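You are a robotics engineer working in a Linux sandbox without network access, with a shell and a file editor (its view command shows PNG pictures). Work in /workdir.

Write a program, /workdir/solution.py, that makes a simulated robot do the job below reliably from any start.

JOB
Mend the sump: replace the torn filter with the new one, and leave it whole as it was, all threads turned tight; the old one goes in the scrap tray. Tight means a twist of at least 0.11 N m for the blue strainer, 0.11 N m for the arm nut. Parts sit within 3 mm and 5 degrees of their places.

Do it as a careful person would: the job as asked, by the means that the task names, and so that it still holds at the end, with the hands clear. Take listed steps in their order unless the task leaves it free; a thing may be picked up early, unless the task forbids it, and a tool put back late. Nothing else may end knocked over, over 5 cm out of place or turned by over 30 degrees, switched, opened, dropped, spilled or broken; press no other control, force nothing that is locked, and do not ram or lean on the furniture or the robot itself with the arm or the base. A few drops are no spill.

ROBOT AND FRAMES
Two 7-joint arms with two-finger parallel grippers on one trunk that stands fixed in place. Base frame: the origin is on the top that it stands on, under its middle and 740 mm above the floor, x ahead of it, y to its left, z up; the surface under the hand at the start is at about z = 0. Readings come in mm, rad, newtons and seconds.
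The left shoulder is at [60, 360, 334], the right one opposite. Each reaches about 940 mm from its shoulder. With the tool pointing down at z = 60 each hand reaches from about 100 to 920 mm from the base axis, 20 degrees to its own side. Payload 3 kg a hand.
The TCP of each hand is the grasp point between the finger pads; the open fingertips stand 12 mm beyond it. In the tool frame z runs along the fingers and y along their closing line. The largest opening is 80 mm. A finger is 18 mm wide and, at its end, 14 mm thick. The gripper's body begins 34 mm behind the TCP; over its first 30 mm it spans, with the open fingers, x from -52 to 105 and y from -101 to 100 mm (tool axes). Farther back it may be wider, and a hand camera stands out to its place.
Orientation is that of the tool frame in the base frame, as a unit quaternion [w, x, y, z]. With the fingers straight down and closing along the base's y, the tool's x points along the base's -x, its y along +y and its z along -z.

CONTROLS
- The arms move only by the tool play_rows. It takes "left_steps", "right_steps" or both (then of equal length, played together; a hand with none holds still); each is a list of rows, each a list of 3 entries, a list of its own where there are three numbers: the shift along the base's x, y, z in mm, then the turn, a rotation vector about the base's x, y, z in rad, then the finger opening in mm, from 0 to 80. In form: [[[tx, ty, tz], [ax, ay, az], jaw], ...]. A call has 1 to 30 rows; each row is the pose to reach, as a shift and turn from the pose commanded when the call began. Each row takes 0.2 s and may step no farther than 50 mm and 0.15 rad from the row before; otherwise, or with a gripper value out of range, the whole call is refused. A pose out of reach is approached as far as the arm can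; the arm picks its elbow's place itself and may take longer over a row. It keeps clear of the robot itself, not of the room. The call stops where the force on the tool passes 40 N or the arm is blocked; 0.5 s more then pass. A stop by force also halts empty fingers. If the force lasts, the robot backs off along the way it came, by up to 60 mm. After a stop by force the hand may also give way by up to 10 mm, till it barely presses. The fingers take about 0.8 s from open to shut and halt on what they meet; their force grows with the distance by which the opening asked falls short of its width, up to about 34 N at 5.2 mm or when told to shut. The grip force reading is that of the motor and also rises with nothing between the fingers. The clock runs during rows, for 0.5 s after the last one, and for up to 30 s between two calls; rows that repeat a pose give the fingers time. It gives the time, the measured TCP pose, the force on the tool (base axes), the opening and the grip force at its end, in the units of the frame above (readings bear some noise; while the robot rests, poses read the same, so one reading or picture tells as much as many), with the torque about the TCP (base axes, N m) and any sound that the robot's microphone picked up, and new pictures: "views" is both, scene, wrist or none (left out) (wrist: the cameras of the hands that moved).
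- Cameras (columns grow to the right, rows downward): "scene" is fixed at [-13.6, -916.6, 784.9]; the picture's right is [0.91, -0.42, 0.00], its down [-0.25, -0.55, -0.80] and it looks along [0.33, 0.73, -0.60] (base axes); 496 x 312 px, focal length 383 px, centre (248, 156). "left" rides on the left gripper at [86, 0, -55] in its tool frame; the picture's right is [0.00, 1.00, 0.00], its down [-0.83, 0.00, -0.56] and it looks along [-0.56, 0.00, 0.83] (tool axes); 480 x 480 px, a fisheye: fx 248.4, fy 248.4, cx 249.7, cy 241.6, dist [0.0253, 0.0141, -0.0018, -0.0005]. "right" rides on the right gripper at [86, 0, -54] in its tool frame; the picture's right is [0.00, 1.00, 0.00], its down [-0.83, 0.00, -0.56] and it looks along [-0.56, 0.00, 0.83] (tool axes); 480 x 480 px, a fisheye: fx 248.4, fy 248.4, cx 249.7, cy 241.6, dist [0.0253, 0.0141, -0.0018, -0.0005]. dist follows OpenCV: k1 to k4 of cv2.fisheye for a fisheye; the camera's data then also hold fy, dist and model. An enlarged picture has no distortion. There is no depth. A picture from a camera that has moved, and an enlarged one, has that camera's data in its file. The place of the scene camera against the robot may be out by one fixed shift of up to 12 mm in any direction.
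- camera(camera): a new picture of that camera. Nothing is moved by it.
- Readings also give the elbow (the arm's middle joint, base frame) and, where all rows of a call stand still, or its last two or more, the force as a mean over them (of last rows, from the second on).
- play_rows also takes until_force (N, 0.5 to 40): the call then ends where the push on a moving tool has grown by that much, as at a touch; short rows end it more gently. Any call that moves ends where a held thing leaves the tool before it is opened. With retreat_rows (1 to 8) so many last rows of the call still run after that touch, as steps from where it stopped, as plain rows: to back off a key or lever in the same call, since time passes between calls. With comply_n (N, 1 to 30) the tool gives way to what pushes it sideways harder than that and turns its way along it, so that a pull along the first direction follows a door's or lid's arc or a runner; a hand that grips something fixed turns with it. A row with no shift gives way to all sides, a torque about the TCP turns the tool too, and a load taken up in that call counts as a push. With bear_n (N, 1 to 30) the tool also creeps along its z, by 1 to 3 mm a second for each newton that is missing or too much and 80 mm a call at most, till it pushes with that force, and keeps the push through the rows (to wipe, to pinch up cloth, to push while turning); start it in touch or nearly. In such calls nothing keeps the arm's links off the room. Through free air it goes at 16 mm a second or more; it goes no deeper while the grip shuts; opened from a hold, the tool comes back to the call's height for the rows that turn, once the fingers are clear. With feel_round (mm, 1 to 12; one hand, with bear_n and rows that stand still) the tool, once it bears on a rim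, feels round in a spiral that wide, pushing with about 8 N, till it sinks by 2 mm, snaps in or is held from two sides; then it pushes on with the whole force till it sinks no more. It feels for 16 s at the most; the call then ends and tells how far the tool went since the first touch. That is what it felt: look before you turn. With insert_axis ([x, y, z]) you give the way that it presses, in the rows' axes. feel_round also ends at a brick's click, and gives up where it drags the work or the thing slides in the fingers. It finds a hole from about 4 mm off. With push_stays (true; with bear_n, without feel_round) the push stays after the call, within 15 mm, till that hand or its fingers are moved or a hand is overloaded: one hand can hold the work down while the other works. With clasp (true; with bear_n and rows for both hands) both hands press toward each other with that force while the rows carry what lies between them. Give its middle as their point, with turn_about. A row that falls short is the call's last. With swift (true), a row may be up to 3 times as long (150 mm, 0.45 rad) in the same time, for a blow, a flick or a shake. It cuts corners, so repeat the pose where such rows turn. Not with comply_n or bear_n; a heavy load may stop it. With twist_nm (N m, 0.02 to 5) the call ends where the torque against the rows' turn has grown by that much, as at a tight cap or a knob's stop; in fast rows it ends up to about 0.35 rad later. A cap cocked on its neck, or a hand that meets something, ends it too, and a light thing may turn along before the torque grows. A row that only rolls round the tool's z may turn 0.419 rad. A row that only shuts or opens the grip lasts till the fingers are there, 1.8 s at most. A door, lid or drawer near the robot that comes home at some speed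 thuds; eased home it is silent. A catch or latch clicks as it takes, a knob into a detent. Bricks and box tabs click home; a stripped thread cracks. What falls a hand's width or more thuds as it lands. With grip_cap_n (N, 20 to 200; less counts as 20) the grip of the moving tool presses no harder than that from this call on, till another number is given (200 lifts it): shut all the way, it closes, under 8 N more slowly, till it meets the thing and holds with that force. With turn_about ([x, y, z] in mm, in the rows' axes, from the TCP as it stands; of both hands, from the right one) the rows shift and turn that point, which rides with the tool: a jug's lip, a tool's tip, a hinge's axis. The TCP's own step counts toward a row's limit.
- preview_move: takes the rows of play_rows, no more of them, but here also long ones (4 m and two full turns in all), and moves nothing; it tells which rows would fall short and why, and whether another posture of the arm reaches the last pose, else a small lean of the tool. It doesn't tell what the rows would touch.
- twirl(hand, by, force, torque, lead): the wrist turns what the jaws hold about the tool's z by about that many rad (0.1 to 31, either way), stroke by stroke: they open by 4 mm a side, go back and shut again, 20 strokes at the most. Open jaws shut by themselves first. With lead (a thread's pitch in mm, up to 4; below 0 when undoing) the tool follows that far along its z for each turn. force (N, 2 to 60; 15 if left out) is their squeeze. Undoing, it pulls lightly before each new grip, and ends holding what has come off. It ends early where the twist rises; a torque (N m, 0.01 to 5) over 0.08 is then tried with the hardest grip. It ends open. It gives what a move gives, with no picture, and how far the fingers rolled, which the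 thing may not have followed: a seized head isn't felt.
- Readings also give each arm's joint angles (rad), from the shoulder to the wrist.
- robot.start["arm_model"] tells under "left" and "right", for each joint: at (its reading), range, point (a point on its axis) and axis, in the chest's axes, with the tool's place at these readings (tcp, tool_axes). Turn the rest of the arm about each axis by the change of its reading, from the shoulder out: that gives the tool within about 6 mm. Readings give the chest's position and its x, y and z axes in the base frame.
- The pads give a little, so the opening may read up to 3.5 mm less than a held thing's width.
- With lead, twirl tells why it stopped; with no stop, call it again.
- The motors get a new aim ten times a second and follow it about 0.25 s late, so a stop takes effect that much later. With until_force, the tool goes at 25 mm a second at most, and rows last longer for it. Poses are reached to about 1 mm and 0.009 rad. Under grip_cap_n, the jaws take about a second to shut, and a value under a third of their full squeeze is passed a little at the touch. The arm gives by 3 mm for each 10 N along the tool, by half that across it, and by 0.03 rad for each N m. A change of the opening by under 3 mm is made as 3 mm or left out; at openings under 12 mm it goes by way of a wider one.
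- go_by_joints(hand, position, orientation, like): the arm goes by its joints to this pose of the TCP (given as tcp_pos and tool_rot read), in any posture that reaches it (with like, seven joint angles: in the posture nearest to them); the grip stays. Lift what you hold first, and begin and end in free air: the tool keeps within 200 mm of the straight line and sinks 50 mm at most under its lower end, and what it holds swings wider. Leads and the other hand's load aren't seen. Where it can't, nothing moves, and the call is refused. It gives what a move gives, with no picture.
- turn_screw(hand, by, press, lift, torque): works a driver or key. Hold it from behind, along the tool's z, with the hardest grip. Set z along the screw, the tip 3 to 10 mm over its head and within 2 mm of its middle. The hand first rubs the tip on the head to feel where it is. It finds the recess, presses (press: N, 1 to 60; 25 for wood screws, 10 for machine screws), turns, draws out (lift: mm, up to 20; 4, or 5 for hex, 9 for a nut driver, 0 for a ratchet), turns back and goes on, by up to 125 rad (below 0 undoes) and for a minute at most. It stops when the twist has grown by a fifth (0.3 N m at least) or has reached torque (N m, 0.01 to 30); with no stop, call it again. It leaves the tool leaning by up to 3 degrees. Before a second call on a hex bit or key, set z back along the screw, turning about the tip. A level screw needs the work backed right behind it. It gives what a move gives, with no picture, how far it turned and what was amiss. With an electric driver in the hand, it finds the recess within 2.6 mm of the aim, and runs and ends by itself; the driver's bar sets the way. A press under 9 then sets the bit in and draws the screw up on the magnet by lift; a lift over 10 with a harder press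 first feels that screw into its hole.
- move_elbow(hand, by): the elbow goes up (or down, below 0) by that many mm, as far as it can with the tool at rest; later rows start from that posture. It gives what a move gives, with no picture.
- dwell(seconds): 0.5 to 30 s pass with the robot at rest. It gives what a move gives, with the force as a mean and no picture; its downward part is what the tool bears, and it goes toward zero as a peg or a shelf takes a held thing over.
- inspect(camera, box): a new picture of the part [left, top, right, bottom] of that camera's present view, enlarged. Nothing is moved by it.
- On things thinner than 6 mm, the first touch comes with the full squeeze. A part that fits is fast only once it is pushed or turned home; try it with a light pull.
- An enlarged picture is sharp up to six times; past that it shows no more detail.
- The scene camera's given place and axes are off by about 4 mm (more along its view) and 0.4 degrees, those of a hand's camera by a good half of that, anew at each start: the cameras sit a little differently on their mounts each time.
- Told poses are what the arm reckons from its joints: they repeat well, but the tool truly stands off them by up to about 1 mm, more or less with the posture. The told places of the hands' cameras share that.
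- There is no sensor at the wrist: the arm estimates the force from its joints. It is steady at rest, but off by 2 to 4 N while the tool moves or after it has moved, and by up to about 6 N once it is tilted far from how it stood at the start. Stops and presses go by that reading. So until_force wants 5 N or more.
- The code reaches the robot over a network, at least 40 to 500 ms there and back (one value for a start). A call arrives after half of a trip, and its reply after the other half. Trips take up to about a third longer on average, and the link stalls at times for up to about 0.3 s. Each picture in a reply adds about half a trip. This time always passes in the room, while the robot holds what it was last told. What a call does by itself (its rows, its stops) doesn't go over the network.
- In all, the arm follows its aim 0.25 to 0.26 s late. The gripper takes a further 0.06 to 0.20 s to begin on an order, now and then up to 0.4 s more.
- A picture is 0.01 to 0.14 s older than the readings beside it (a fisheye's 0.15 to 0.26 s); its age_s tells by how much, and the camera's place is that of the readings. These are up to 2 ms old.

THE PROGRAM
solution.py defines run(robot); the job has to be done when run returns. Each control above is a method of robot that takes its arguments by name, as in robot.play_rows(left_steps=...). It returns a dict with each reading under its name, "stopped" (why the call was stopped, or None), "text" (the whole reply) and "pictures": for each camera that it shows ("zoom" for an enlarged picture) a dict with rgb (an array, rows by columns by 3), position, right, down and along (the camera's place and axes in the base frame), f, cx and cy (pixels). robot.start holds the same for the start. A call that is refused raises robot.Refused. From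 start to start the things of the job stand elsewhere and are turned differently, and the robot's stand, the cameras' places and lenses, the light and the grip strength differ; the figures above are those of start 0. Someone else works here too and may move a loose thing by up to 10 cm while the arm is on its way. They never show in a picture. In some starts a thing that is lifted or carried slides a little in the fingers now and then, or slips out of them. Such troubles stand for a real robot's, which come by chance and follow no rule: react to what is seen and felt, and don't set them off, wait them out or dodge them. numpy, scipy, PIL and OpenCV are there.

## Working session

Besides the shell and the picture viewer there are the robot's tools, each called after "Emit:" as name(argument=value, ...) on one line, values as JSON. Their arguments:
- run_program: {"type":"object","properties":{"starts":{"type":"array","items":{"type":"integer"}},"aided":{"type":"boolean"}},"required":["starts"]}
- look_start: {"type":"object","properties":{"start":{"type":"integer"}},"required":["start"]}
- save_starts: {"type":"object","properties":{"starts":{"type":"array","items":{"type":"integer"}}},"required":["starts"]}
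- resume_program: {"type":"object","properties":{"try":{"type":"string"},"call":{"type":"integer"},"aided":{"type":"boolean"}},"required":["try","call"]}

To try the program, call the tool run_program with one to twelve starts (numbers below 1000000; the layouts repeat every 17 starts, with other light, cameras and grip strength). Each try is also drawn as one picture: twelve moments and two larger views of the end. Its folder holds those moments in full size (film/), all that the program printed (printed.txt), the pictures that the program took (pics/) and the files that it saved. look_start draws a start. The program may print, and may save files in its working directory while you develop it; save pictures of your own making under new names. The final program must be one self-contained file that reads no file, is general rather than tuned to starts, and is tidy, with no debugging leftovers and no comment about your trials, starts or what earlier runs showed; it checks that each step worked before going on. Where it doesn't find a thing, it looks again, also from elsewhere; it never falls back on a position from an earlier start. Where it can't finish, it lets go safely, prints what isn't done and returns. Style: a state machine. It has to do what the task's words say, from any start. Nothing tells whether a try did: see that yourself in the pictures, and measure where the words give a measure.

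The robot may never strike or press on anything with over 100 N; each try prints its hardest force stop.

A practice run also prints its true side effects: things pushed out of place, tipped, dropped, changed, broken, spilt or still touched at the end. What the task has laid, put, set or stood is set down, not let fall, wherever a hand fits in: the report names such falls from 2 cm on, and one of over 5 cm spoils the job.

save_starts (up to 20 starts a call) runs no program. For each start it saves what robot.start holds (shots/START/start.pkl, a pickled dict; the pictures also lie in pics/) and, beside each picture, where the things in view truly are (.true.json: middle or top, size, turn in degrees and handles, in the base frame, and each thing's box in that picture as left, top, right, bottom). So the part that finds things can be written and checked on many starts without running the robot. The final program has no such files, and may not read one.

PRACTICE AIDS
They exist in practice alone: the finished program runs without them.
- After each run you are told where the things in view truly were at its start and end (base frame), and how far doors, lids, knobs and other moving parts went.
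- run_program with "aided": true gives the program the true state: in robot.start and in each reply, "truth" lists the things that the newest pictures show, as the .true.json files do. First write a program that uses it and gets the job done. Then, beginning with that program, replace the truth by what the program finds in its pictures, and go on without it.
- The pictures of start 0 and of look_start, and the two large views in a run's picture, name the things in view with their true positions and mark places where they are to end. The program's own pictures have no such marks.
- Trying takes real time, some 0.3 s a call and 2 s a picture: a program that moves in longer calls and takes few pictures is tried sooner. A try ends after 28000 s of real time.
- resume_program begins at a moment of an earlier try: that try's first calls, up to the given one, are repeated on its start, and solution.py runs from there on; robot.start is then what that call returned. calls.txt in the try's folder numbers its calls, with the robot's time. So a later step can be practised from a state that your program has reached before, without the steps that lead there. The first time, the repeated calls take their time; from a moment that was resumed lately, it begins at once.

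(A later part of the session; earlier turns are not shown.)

View /tmp/m.png

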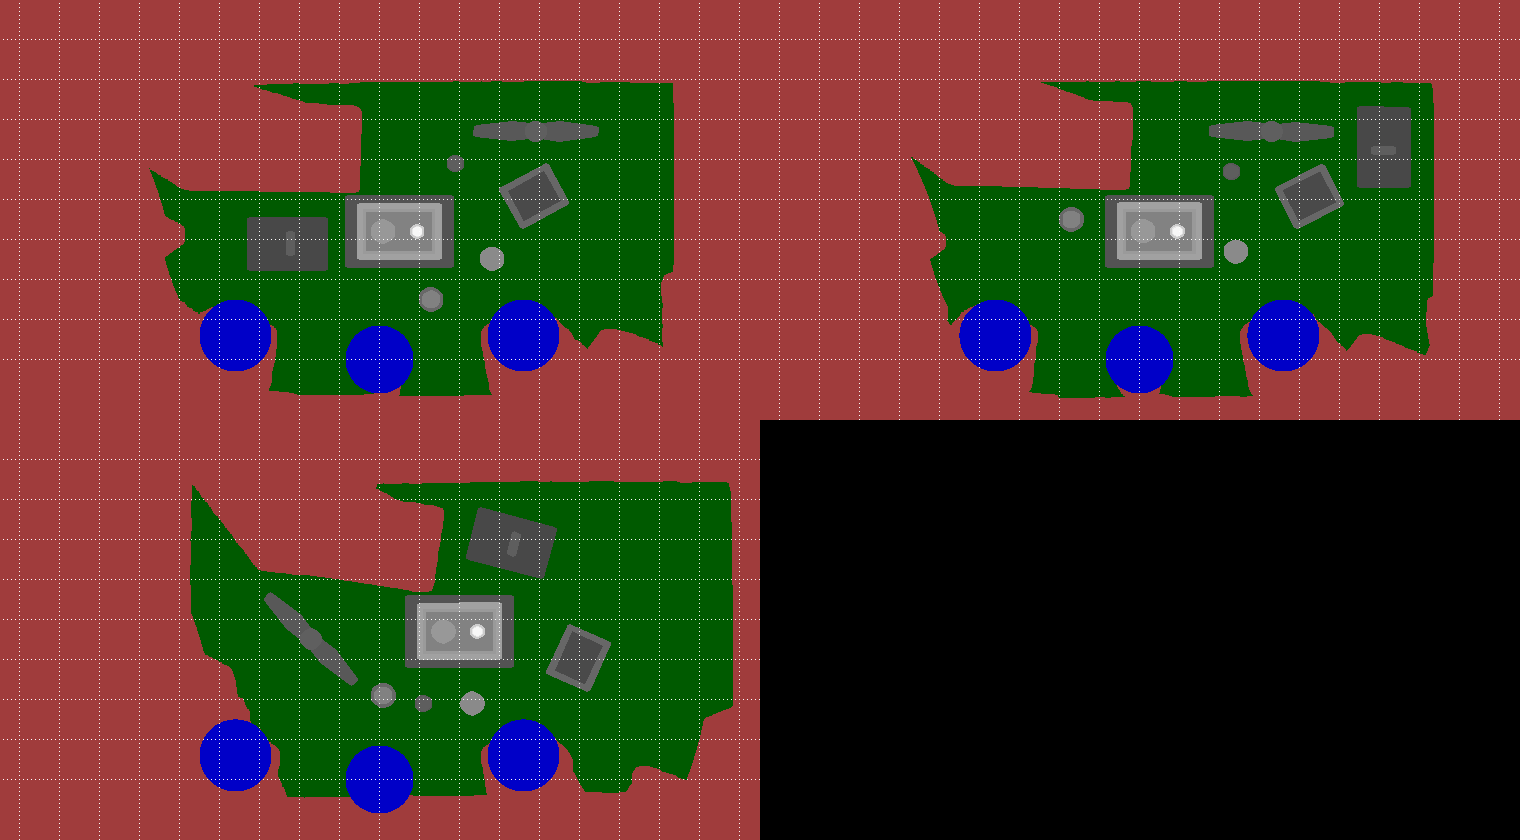

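```bash
cd /workdir && ls && wc -l src/* && cat build.sh
```

```text
__pycache__
bare.py
base_x.py
build.sh
cam_x.py
dv.py
ev_align.py
ev_grip.py
ev_start.py
fitdims.py
hook.py
kin_x.py
lg.sh
mont.py
pics
runs
shots
solution.py
src
src_v1
start0
t1.py
t2.py
tmp
  217 src/a_geom.py
  183 src/b_parts.py
  251 src/c_vision.py
  240 src/d_arm.py
  169 src/e_bench.py
  190 src/f_scout.py
  276 src/g_fitter.py
  159 src/h_job.py
  104 src/z_dev.py
 1789 total
#!/bin/bash
# usage: build.sh final | build.sh [resume-state.pkl] [hook.py]
cd /workdir
if [ "$1" = final ]; then cat src/[a-y]_*.py > solution.py
else (cat src/[a-y]_*.py; echo; echo "RESUME = '${1:+/workdir/$1}'"; echo "HOOK = '${2:+/workdir/$2}'"; cat src/z_dev.py) > solution.py; fi
python3 -m py_compile solution.py && wc -l solution.py
```

```bash
cd /workdir && cat src/a_geom.py src/b_parts.py
```

```text
"""Mend the dishwasher sump: swap the torn filter for the new one and close the sump up again.

Lengths are in mm and poses are 4 x 4 matrices in the base frame. Things are found with the hand
cameras, by fitting models of the parts to the pictures.
"""
import math
from collections import Counter
from dataclasses import dataclass, replace
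from enum import Enum
from functools import lru_cache

import cv2
import numpy as np
from scipy import ndimage
from scipy.spatial.transform import Rotation

# ---------------------------------------------------------------------------------------------
# Poses
# ---------------------------------------------------------------------------------------------

TOOL_DOWN = np.diag([-1.0, 1.0, -1.0, 1.0])


def pose(shift=(0, 0, 0), turn=(0, 0, 0)):
    """The pose with this shift and this rotation vector."""
    matrix = np.eye(4)
    matrix[:3, :3] = Rotation.from_rotvec(turn).as_matrix()
    matrix[:3, 3] = shift
    return matrix


def flat(x, y, z=0.0, yaw=0.0):
    """An upright pose; yaw is in degrees."""
    return pose((x, y, z), (0, 0, math.radians(yaw)))


def tool_pose(point, yaw, tilt=0.0):
    """The tool pointing down, leaning by tilt about its closing line (camera low if above 0)."""
    return flat(*point, yaw) @ pose(turn=(0, -math.radians(tilt), 0)) @ TOOL_DOWN


def inverse(matrix):
    return np.linalg.inv(matrix)


def apply(matrix, points):
    return np.asarray(points, float) @ matrix[:3, :3].T + matrix[:3, 3]


def lifted(matrix, height):
    return pose((0, 0, height)) @ matrix


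def about(point, motion):
    """The motion, carried out about this point instead of the origin."""
    return pose(point) @ motion @ pose(np.negative(point))


def turn_of(matrix):
    return Rotation.from_matrix(matrix[:3, :3]).as_rotvec()


def angle_between(first, second):
    return math.degrees(np.linalg.norm(turn_of(first @ inverse(second))))


def yaw_of(matrix):
    """The heading in degrees, read from the y axis, which a lean of the tool leaves level."""
    return math.degrees(math.atan2(-matrix[0, 1], matrix[1, 1]))


def lean_of(matrix):
    """The angle in degrees between the pose's z axis and straight up."""
    return math.degrees(math.acos(np.clip(matrix[2, 2], -1, 1)))


def gap(first, second):
    """The level distance between two poses."""
    return float(np.linalg.norm(first[:2, 3] - second[:2, 3]))


def wrapped(degrees):
    return (degrees + 180.0) % 360.0 - 180.0


# ---------------------------------------------------------------------------------------------
# Shapes
# ---------------------------------------------------------------------------------------------

class Solid:
    """A convex outline (counter-clockwise) drawn up from z0 to z1."""

    def __init__(self, outline, z0, z1, smooth=False):
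        self.outline = np.array(outline, float)
        self.z0, self.z1, self.smooth = z0, z1, smooth
        sides = np.roll(self.outline, -1, 0) - self.outline
        outward = np.c_[sides[:, 1], -sides[:, 0]] / np.linalg.norm(sides, axis=1)[:, None]
        self.normals = np.r_[np.c_[outward, np.zeros(len(outward))], [[0, 0, 1], [0, 0, -1]]]
        self.offsets = np.r_[(outward * self.outline).sum(1), z1, -z0]
        self.corners = np.r_[self.ring(z0), self.ring(z1)]
        ends = np.r_[np.roll(self.ring(z0), -1, 0), np.roll(self.ring(z1), -1, 0)]
        self.skin = self.corners if smooth else np.r_[self.corners, (self.corners + ends) / 2]

    def ring(self, z):
        return np.c_[self.outline, np.full(len(self.outline), z)]

    def hides(self, points, eye):
        """Which points are hidden from the eye by this solid."""
        outside = points @ self.normals.T - (self.offsets - 0.3)
        rate = (eye - points) @ self.normals.T
        with np.errstate(divide="ignore", invalid="ignore"):
            crossing = -outside / rate
        enter = np.where(rate < 0, crossing, 0).max(1)
        leave = np.where(rate >= 0, crossing, 1).min(1)
        return np.maximum(enter, 0) < np.minimum(leave, 1)

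    def uprights(self, eye):
        """The upright edges that show: every corner, or the two sides of a round solid."""
        if not self.smooth:
            return self.outline
        centre = self.outline.mean(0)
        radius = np.linalg.norm(self.outline[0] - centre)
        away = eye[:2] - centre
        if np.linalg.norm(away) < 1.05 * radius:
            return np.zeros((0, 2))
        spread = math.acos(radius / np.linalg.norm(away))
        angles = math.atan2(away[1], away[0]) + np.array([-spread, spread])
        return centre + radius * np.c_[np.cos(angles), np.sin(angles)]


def circle(radius, x=0.0, y=0.0):
    angles = np.arange(36) * math.tau / 36
    return np.c_[x + radius * np.cos(angles), y + radius * np.sin(angles)]


def rectangle(x0, x1, y0, y1):
    return np.array([[x0, y0], [x1, y0], [x1, y1], [x0, y1]], float)


def rounded_rectangle(half_x, half_y, radius):
    angles = np.radians([quarter + part for quarter in (0, 90, 180, 270) for part in (1, 45, 89)])
    outward = np.c_[np.cos(angles), np.sin(angles)]
    return np.sign(outward) * [half_x - radius, half_y - radius] + radius * outward


def cylinder(radius, z0, z1, x=0.0, y=0.0):
    return Solid(circle(radius, x, y), z0, z1, smooth=True)


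def block(x0, x1, y0, y1, z0, z1):
    return Solid(rectangle(x0, x1, y0, y1), z0, z1)


def along_line(starts, ends, spacing=3.0):
    """Points and directions spread over straight pieces."""
    points, directions = [np.zeros((0, 3))], [np.zeros((0, 3))]
    for start, end in zip(starts, ends):
        length = np.linalg.norm(end - start)
        count = max(1, int(length / spacing))
        points.append(start + ((np.arange(count) + 0.5) / count)[:, None] * (end - start))
        directions.append(np.tile((end - start) / length, (count, 1)))
    return np.concatenate(points), np.concatenate(directions)


class Shape:
    """Solids that hide what is behind them, and the loops of edges that show in a picture."""

    def __init__(self, solids, loops):
        self.solids, self.loops = solids, loops
        rings = [np.c_[outline, np.full(len(outline), z)] for outline, z in loops]
        self.points, self.directions = along_line(
            np.concatenate(rings), np.concatenate([np.roll(ring, -1, 0) for ring in rings]))
        self.corners = np.concatenate([solid.corners for solid in solids])

    def edges(self, eye):
        """Points and directions of the edges, with the upright ones as the eye sees them."""
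        feet, heads = [], []
        for solid in self.solids:
            for x, y in solid.uprights(eye):
                if solid.z1 - solid.z0 > 6:
                    feet.append(np.array([x, y, solid.z0 + 1]))
                    heads.append(np.array([x, y, solid.z1 - 2]))
        points, directions = along_line(feet, heads, 2.0)
        return np.r_[self.points, points], np.r_[self.directions, directions]

    def hides(self, points, eye):
        return np.any([solid.hides(points, eye) for solid in self.solids], axis=0)

    def bottom(self, where):
        return apply(where, self.corners)[:, 2].min()

    def top(self, where):
        return apply(where, self.corners)[:, 2].max()


def joined(placed):
    """One shape from (shape, upright pose) pairs."""
    solids, loops = [], []
    for shape, where in placed:
        turn, shift, rise = where[:2, :2].T, where[:2, 3], where[2, 3]
        solids += [Solid(s.outline @ turn + shift, s.z0 + rise, s.z1 + rise, s.smooth)
                   for s in shape.solids]
        loops += [(outline @ turn + shift, z + rise) for outline, z in shape.loops]
    return Shape(solids, loops)


def cloud(solids, spacing=12.0):
    """Points all over the solids' surfaces, for clearance tests."""
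    clouds = []
    for solid in solids:
        spans = zip(solid.corners.min(0), solid.corners.max(0))
        axes = [np.linspace(low, high, 2 + int((high - low) / spacing)) for low, high in spans]
        points = np.stack(np.meshgrid(*axes), -1).reshape(-1, 3)
        depth = (solid.offsets - points @ solid.normals.T).min(1)
        clouds += [points[(depth > -0.5) & (depth < spacing / 2)], solid.corners[::3]]
    return np.concatenate(clouds)

# ---------------------------------------------------------------------------------------------
# The things of the job. Each has its origin under its middle; the sump's long axis is its y.
# ---------------------------------------------------------------------------------------------

SPINDLE_Y, WELL_Y = -45.0, 40.0
TRAY_FLOOR = 4.0


def frame(half_x, half_y, wall, z0, z1):
    """Four walls round a hollow."""
    x, y = half_x - wall, half_y - wall
    return [block(-half_x, -x, -half_y, half_y, z0, z1), block(x, half_x, -half_y, half_y, z0, z1),
            block(-x, x, -half_y, -y, z0, z1), block(-x, x, y, half_y, z0, z1)]


def sump_shape():
    board, box = rectangle(-85.2, 85.2, -130.2, 130.2), rectangle(-66, 66, -100, 100)
    solids = [Solid(board, 0, 11.2), Solid(box, 11.2, 50), *frame(66, 100, 11, 50, 70),
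              *frame(66, 100, 3, 70, 76.5), cylinder(12, 50, 112, y=SPINDLE_Y),
              cylinder(7, 112, 135, y=SPINDLE_Y), cylinder(5, 135, 148, y=SPINDLE_Y)]
    return Shape(solids, [(board, 11.2), (box, 11.2), (box, 76.5), (circle(25, y=WELL_Y), 50)])


def nut_shape():
    return Shape([cylinder(15.35, 0, 15.1), cylinder(11.7, 15.1, 20.6)],
                 [(circle(5.5), 0), (circle(15.35), 0), (circle(15.35), 15.1), (circle(11.7), 20.6)])


def spray_arm_shape():
    blade = np.array([[13.6, 15], [19, 60], [8.2, 150], [-8.2, 150], [-19, 60], [-13.6, 15]])
    rings = [(circle(radius), z) for radius in (20.6, 8.5) for z in (0, 21.5)]
    blades = [(side * blade, z) for side in (1, -1) for z in (5, 15.5)]
    nozzles = [(circle(2.6, y=side * y), 18.5) for side in (1, -1) for y in (50, 79.5, 108, 135)]
    return Shape([cylinder(20.6, 0, 21.5), Solid(blade, 5, 15.5), Solid(-blade, 5, 15.5)],
                 rings + blades + nozzles)


def strainer_shape():
    return Shape([cylinder(14, 0, 25.6), cylinder(24.7, 25.6, 29), cylinder(16.1, 29, 49.3)],
                 [(circle(14), 0), (circle(24.7), 25.6), (circle(24.7), 29), (circle(16.1), 29),
                  (circle(16.1), 49.3)])


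def screen_shape():
    plate, fin = rectangle(-61, 61, -95.3, 95.3), rectangle(-24.6, 24.6, -12.8, -2.2)
    return Shape([Solid(plate, 0, 2), Solid(fin, 2, 20)],
                 [(plate, 2), (fin, 2), (fin, 20), (circle(18.1, y=WELL_Y), 2),
                  (circle(15.5, y=SPINDLE_Y), 2)])


def filter_shape():
    return Shape([cylinder(24, 0, 56.8)], [(circle(radius), z) for radius in (24, 19.9) for z in (0, 56.8)])


def tray_shape():
    return Shape([block(-60, 60, -50, 50, 0, TRAY_FLOOR), *frame(63, 53, 4, TRAY_FLOOR, 27.5)],
                 [(rounded_rectangle(64.6, 54.8, 10), 28)])


def finger_solids(opening):
    """The two fingers in the tool's frame, tips first."""
    solids = []
    for side in (1, -1):
        for half_width, near, far, z0, z1 in ((10, -0.5, 15, -4, 13), (10.5, -0.5, 20, -12, -4),
                                              (11.5, 5, 26, -20, -12), (12, 10, 29, -34, -20)):
            ys = sorted((side * (opening / 2 + near), side * (opening / 2 + far)))
            solids.append(block(-half_width, half_width, *ys, z0, z1))
    return solids


@dataclass
class Grip:
    """A way of holding a thing."""
    pose: np.ndarray              # the thing's, in the tool
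    width: float                  # between the fingers
    for_sump: bool = False        # whether the thing can go in and out of its seat so

    @property
    def opening(self):
        """Of the fingers on their way down round the thing."""
        return min(self.width + 20, 80)


def grips(point, width, yaws=(0,), tilts=(0,), for_sump=False):
    return [Grip(inverse(tool_pose(point, yaw, tilt)), width, for_sump) for tilt in tilts for yaw in yaws]


@dataclass(eq=False)
class Thing:
    name: str
    shape: Shape
    colour: str = "plain"
    round: bool = False
    leans: tuple = ()             # about its y axis, at which it may also lie after a fall
    grips: list = ()              # for when it is upright; the usual one first
    waists: tuple = ()            # (z, width) where it is held when it isn't: from its top, its foot
    seat: np.ndarray = None       # its pose in the sump
    entry: float = 0.0            # how high above its seat it first meets a close fit
    seat_yaws: tuple = ()         # between which the hand fits round it there; none if all do
    pitch: float = 0.0            # of its thread
    thread: float = 0.0           # how far it sinks from the thread's start to its seat
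    pose: np.ndarray = None       # where it is; None while it is carried or lost
    last: np.ndarray = None       # where it was before it was picked up or got lost
    fell: bool = False            # so that it may be any way up
    seated: bool = False          # in its seat, or on its thread
    undone: float = 0.0           # how far up its thread it then is
    fitted: bool = False          # in the place where it is to end, tight and checked

    def __post_init__(self):
        corners = self.shape.corners
        self.middle = np.array([0, 0, corners[:, 2].max() / 2])
        self.radius = np.linalg.norm(corners - self.middle, axis=1).max()
        self.cloud = cloud(self.shape.solids)
        self.rests = [self.resting(pose(turn=(0, math.radians(lean), 0))) for lean in (0, *self.leans)]

    def resting(self, where):
        """Turned as at where, but lying on the table with its middle over the origin."""
        return pose(-np.r_[apply(where, self.middle)[:2], self.shape.bottom(where)]) @ where

    def spins(self, where):
        """Whether a turn about the upright makes no difference to it at this pose."""
        return self.round and abs(where[2, 2]) > 0.97

    def motion(self, before, after):
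        """What takes it from one pose to the other; a spin that makes no difference is left out."""
        if self.spins(before) and before[:3, 2] @ after[:3, 2] > 0.99:
            return pose(after[:3, 3] - before[:3, 3])
        return after @ inverse(before)

    def in_sump(self):
        return lifted(self.seat, self.undone)

    def lose(self, last, fell=False):
        self.pose, self.last, self.fell = None, last, fell or self.fell
        self.seated = self.fitted = False

    def is_upright(self):
        return lean_of(self.pose) < (14 if self.round else 40)

    def grips_now(self):
        """The ways of holding it as it lies."""
        if self.is_upright():
            return self.grips
        axis, options = self.pose[:3, 2], []
        heading = math.degrees(math.atan2(axis[1], axis[0]))
        for yaw in (heading, heading + 180) if self.round else ():
            for tilt in (-50, -44, -36, -24, -12, 0, 12, 20, 26):
                tool = tool_pose((0, 0, 0), yaw, tilt)
                z, width = self.waists[int(tool[:3, 2] @ axis > 0)]
                tool[:3, 3] = apply(self.pose, (0, 0, z)) - 6 * tool[:3, 2]
                options.append(Grip(inverse(tool) @ self.pose, width))
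        return options


def make_things():
    """The things of the job by name."""
    aslant = (-20, -35, 20)
    filter_data = dict(round=True, leans=(90,), seat=flat(0, WELL_Y, 12), entry=38, seat_yaws=(-90,),
                       waists=((28.4, 48), (28.4, 48)),
                       grips=grips((0, 0, 52), 48, for_sump=True) + grips((0, 0, 50), 48, tilts=aslant))
    things = [
        Thing("arm nut", nut_shape(), round=True, leans=(90, 180), seated=True,
              seat=flat(0, SPINDLE_Y, 135), entry=13, pitch=2, thread=12, waists=((14, 31), (2, 31)),
              grips=grips((0, 0, 14.5), 31, for_sump=True) + grips((0, 0, 17.5), 31, tilts=aslant)),
        Thing("spray arm", spray_arm_shape(), leans=(90, 180), seated=True,
              seat=flat(0, SPINDLE_Y, 112), entry=23,
              grips=grips((0, 0, 15), 40, (-90, 90), for_sump=True)
              + grips((0, 0, 17.5), 40, (-90, 90), (-25,))
              + [grip for y, width in ((60, 38), (-60, 38), (105, 29), (-105, 29))
                 for grip in grips((0, y, 14.5), width, (-90, 90))]),
        Thing("blue strainer", strainer_shape(), "blue", round=True, leans=(67, 113, 180), seated=True,
              seat=flat(0, WELL_Y, 47), entry=25, seat_yaws=(-135, -45), pitch=4, thread=3.2,
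              waists=((41, 33), (13, 28)),
              grips=grips((0, 0, 45), 33, for_sump=True) + grips((0, 0, 47), 33, tilts=aslant)),
        Thing("steel screen", screen_shape(), seated=True, seat=flat(0, 0, 70), entry=42,
              grips=grips((0, -3, 17.5), 50, (90,), (0, -12), for_sump=True)
              + grips((0, -7.5, 19.5), 50, (-90, 90), (0, -25))
              + grips((0, -7.5, 19.5), 11, (0, 180), (0, -25))),
        Thing("torn filter", filter_shape(), seated=True, **filter_data),
        Thing("filter", filter_shape(), **filter_data),
        Thing("scrap tray", tray_shape(), "red"),
        Thing("sump", sump_shape(), "any")]
    return {thing.name: thing for thing in things}
```

```bash
cd /workdir && cat src/c_vision.py
```

```text
# ---------------------------------------------------------------------------------------------
# Seeing
# ---------------------------------------------------------------------------------------------

ON_A_TOP = np.array([50, 50, 1e-3, 1e-5, 1e-5, 1.0])    # how free a pose is: shifts, then turns
IN_THE_GRIP = np.array([5, 0.7, 5, 0.01, 0.2, 0.02])
NEARLY_LEVEL = np.array([5, 5, 2, 0.005, 0.005, 0.02])
ANY_WAY = np.array([10, 10, 10, 0.2, 0.2, 0.2])
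MOUNT_PLAY = np.array([2.5, 2.5, 2.5, 0.006, 0.006, 0.006])


def told_pose(picture):
    """The camera's pose as the robot tells it."""
    columns = np.column_stack([picture[key] for key in ("right", "down", "along", "position")])
    return np.r_[columns, [[0, 0, 0, 1]]]


class View:
    """A picture of a hand camera, with the tool's pose and opening when it was taken."""

    def __init__(self, picture, tool, opening, mount):
        self.picture, self.tool, self.opening = picture, tool, opening
        self.told = told_pose(picture)
        self.remount(mount)
        rgb = picture["rgb"].astype(np.float32)
        self.log = np.log(cv2.GaussianBlur(rgb, (0, 0), 0.7) + 8)
        self.usable = self.free_of_hand(rgb)
        self.colours = self.sort_colours(rgb)

    def remount(self, mount):
        """Take the camera to sit off its told place by mount."""
        self.camera = self.told @ mount
        self.to_camera = inverse(self.camera)
        self.eye = self.camera[:3, 3]

    def pixels(self, local):
        """Where points that are given in the camera's axes show in the fisheye picture."""
        lens = self.picture
        side = np.hypot(local[..., 0], local[..., 1]) + 1e-9
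        angle = np.minimum(np.arctan2(side, local[..., 2]), 1.7)
        scale = angle * np.polyval([*lens["dist"][::-1], 1.0], angle ** 2) / side
        return np.stack([lens["cx"] + lens["f"] * scale * local[..., 0],
                         lens["cy"] + lens["fy"] * scale * local[..., 1]], -1)

    def project(self, points):
        return self.pixels(apply(self.to_camera, points))

    def read(self, image, pixels):
        """The image's values at these pixels; zero outside of it."""
        grid = pixels.astype(np.float32).reshape(-1, pixels.shape[-2], 2)
        values = cv2.remap(image, grid, None, cv2.INTER_LINEAR)
        return values.reshape(pixels.shape[:-1] + image.shape[2:])

    def paint(self, image, solids, where, value=1.0):
        for solid in solids:
            hull = cv2.convexHull(self.project(apply(where, solid.skin)).astype(np.float32))
            cv2.fillConvexPoly(image, np.round(hull * 8).astype(np.int32), value, shift=3)
        return image

    def free_of_hand(self, rgb):
        """One where the picture shows the room: inside the lens's circle, and not the gripper."""
        rows, columns = np.indices(rgb.shape[:2])
        inside = np.hypot(columns - self.picture["cx"], rows - self.picture["cy"]) < 276
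        usable = inside.astype(np.float32)
        usable[:2] = usable[-2:] = usable[:, :2] = usable[:, -2:] = 0
        self.paint(usable, finger_solids(self.opening), self.tool, 0.0)
        brow = self.project(apply(self.tool, [(19, y, -32) for y in range(-120, 121, 10)]))
        below = np.r_[brow, [[2 * rgb.shape[1], 2 * rgb.shape[0]], [-rgb.shape[1], 2 * rgb.shape[0]]]]
        cv2.fillPoly(usable, [np.round(below).astype(np.int32)], 0.0)
        return usable

    def sort_colours(self, rgb):
        """Masks of the colours that matter, with the gripper's white body taken as neutral."""
        log = np.log(cv2.GaussianBlur(rgb, (0, 0), 1.0) + 4)
        white = np.median(log[-30:-4, 190:310].reshape(-1, 3), axis=0)
        red, green, blue = np.moveaxis(log - white, -1, 0)
        warm, yellow = red - green, green - blue
        masks = {"green": (warm < -0.11) & (yellow > -0.06) & (yellow - warm > 0.17),
                 "red": (warm > 0.55) & (yellow < 0.3),
                 "blue": (warm < -0.1) & (yellow < -0.2)}
        masks["plain"] = ~np.any(list(masks.values()), axis=0)
        masks["any"] = ~masks["green"]
        masks["brown"] = (warm > 0.17) & (yellow > 0.3)
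        return {name: mask.astype(np.float32) for name, mask in masks.items()}

    def hidden_by(self, others):
        """The usable part of the picture, without what these (shape, pose) pairs cover."""
        covered = np.zeros_like(self.usable)
        for shape, where in others:
            self.paint(covered, shape.solids, where)
        return self.usable * (1 - cv2.dilate(covered, np.ones((5, 5))))


def shown_edges(view, shape, where, others):
    """The shape's edge points that the view shows, and their normals in the picture."""
    eye = apply(inverse(where), view.eye)
    points, directions = shape.edges(eye)
    world = apply(where, points)
    pixels = view.project(world)
    keep = ~shape.hides(points, eye) & (view.read(view.usable, pixels) > 0.99)
    for other, other_where in others:
        back = inverse(other_where)
        keep &= ~other.hides(apply(back, world), apply(back, view.eye))
    tangents = view.project(apply(where, points + directions)) - pixels
    tangents /= np.linalg.norm(tangents, axis=1)[:, None] + 1e-9
    return points[keep], pixels[keep], np.c_[-tangents[:, 1], tangents[:, 0]][keep]


def nearest_edges(view, pixels, normals, reach):
    """How far along each normal the picture's likeliest edge lies, and how strong it is."""
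    steps = np.arange(-reach - 1, reach + 1.01, 0.5)
    line = pixels[:, None] + steps[:, None] * normals[:, None]
    sideways = (normals[:, ::-1] * [1, -1])[:, None]
    profile = sum(view.read(view.log, line + k * sideways) for k in (-1, 0, 1)) / 3
    slope = profile[:, 2:] - profile[:, :-2]
    shade = slope.mean(-1, keepdims=True)
    strength = np.sqrt(shade[..., 0] ** 2 + 3 * ((slope - shade) ** 2).sum(-1))
    before, middle, after = strength[:, :-2], strength[:, 1:-1], strength[:, 2:]
    peaks = (middle >= before) & (middle > after) & (view.read(view.usable, line)[:, 2:-2] > 0.99)
    best = np.argmax(peaks * np.sqrt(middle) * np.exp(-(steps[2:-2] / reach) ** 2), axis=1)
    before, middle, after, peaks = (a[np.arange(len(best)), best]
                                    for a in (before, middle, after, peaks))
    fine = 0.25 * (after - before) / np.maximum(2 * middle - before - after, 1e-6)
    return steps[2:-2][best] + np.clip(fine, -0.25, 0.25), middle * peaks


def fit_edges(views, shape, start, others=(), freedom=ON_A_TOP, axes=None, mount=None,
              reaches=(8, 6, 4, 3, 2.5, 2.5)):
    """Move the shape till its edges lie on those in the views; with a mount, fit the camera's too.

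    Returns the pose, the share of the shown edges that it explains, and the mount.
    """
    spread = freedom if mount is None else np.r_[freedom, MOUNT_PLAY]
    axes = pose(apply(start, shape.corners.mean(0))) if axes is None else axes
    change, share = np.zeros(len(spread)), 0.0

    def place(values):
        if mount is not None:
            for view in views:
                view.remount(mount @ pose(values[6:9], values[9:]))
        return axes @ pose(values[:3], values[3:6]) @ inverse(axes) @ start

    for reach in reaches:
        where = place(change)
        shown = [shown_edges(view, shape, where, others) for view in views]
        if min(len(points) for points, _, _ in shown) < 12:
            return where, 0.0, mount
        found = [nearest_edges(view, pixels, normals, reach)
                 for view, (_, pixels, normals) in zip(views, shown)]
        offsets, strengths = (np.concatenate(values) for values in zip(*found))

        def moved(values):
            there = place(values)
            return np.concatenate([((view.project(apply(there, points)) - pixels) * normals).sum(1)
                                   for view, (points, pixels, normals) in zip(views, shown)])

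        slopes = np.column_stack([moved(change + step) * 100 for step in np.diag(spread / 100)])
        step, misses = np.zeros(len(spread)), offsets
        for width in (reach, reach / 2, reach / 3, reach / 4):
            weights = np.minimum(strengths / 0.06, 1) ** 2 / (1 + (misses / width) ** 2) ** 2
            step = np.linalg.solve(slopes.T @ (weights[:, None] * slopes) + np.eye(len(spread)),
                                   slopes.T @ (weights * offsets) - change / spread)
            misses = offsets - slopes @ step
        change = change + step * spread
        share = float(np.mean((abs(misses) < 1.0) & (strengths > 0.025)))
    where = place(change)
    return where, share, None if mount is None else mount @ pose(change[6:9], change[9:])


def outline_score(view, thing, where, usable, colour=None):
    """Near one if the thing's colour fills its outline in the picture and stops there."""
    own = view.paint(np.zeros_like(usable), thing.shape.solids, where)
    left, top, width, height = cv2.boundingRect(own.astype(np.uint8))
    box = np.s_[max(top - 6, 0):top + height + 6, max(left - 6, 0):left + width + 6]
    own, usable, mask = own[box], usable[box], view.colours[colour or thing.colour][box]
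    halo = (cv2.dilate(own, np.ones((11, 11))) - own) * usable
    inside = own * usable
    if inside.sum() < max(30, 0.4 * own.sum()) or halo.sum() < 30:
        return 0.0
    return float((mask * inside).sum() / inside.sum() - (mask * halo).sum() / halo.sum())


def is_gone(view, thing, usable):
    """Whether the view shows bare table where the thing should be."""
    inside = view.paint(np.zeros_like(usable), thing.shape.solids, thing.pose) * usable
    return (view.colours["green"] * inside).sum() > max(60, 0.35 * inside.sum())


def slide_outline(view, thing, where, usable):
    """Shift and turn the thing on its top to the best outline score."""
    score = outline_score(view, thing, where, usable)
    for step in (10, 5, 2.5):
        moves = [flat(step, 0), flat(-step, 0), flat(0, step), flat(0, -step)]
        if not thing.spins(where):
            moves += [flat(0, 0, 0, sign * math.degrees(step / thing.radius)) for sign in (1, -1)]
        for _ in range(12):
            trials = [about(apply(where, thing.middle), move) @ where for move in moves]
            scores = [outline_score(view, thing, trial, usable) for trial in trials]
            if max(scores) <= score + 1e-4:
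                break
            score, where = max(scores), trials[int(np.argmax(scores))]
    return where, score


def likely_places(view, thing, rest, usable, near, span, count=3, cell=4.0):
    """Poses within span of near where a plan of the picture looks like the thing resting so."""
    half = int((thing.radius + 40) / cell)
    axis = np.arange(-int(span / cell) - half, int(span / cell) + half + 1) * cell
    xs, ys = np.meshgrid(near[0] + axis, near[1] + axis)
    pixels = view.project(np.stack([xs, ys, np.full_like(xs, apply(rest, thing.middle)[2])], -1))
    seen = view.read(usable, pixels)
    plan = view.read(view.colours[thing.colour], pixels) * seen + 0.4 * (1 - seen)
    yaws = [0] if thing.spins(rest) else range(0, 180, 6 if thing.radius > 100 else 15)
    responses = []
    for yaw in yaws:
        own = np.zeros((2 * half + 1, 2 * half + 1), np.float32)
        for solid in thing.shape.solids:
            corners = apply(flat(0, 0, 0, yaw) @ rest, solid.corners)[:, :2] / cell + half
            cv2.fillConvexPoly(own, cv2.convexHull(np.round(corners).astype(np.int32)), 1.0)
        halo = cv2.dilate(own, np.ones((13, 13))) - cv2.dilate(own, np.ones((5, 5)))
        responses.append(cv2.matchTemplate(plan, own / own.sum() - halo / halo.sum(), cv2.TM_CCORR))
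    responses = np.array(responses)
    best = responses.max(0)
    peaks = np.argwhere((best == ndimage.maximum_filter(best, 9)) & (best > 0.25))
    peaks = sorted(peaks, key=lambda peak: -best[tuple(peak)])[:count]
    return [flat(xs[r + half, c + half], ys[r + half, c + half], 0,
                 yaws[int(np.argmax(responses[:, r, c]))]) @ rest for r, c in peaks]


def judge(view, thing, start, others, usable):
    """Fit the thing on its top. Returns how well it fits, 2 at best and 0 if not at all, and its pose."""
    where, share, _ = fit_edges([view], thing.shape, start, others)
    outline = outline_score(view, thing, where, usable)
    stained = outline_score(view, thing, where, usable, "brown") > 0.12
    if share < 0.45 or outline < 0.55 or ("filter" in thing.name and stained != ("torn" in thing.name)):
        return 0.0, where
    return share + outline, where


def search(view, thing, others, usable, near, span, rests):
    """(quality, pose) for where the thing may be on the table within span of near; the best first."""
    found = []
    for rest in rests:
        for guess in likely_places(view, thing, rest, usable, near, span):
            guess, score = slide_outline(view, thing, guess, usable)
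            if score > 0.45:
                steps = 1 if thing.spins(rest) else 6 if thing.radius < 50 else 2
                turns = [about(apply(guess, thing.middle), flat(0, 0, 0, 360 * k / steps))
                         for k in range(steps)]
                found += [judge(view, thing, turn @ guess, others, usable) for turn in turns]
    return sorted((entry for entry in found if entry[0] > 1.25), key=lambda entry: -entry[0])
```

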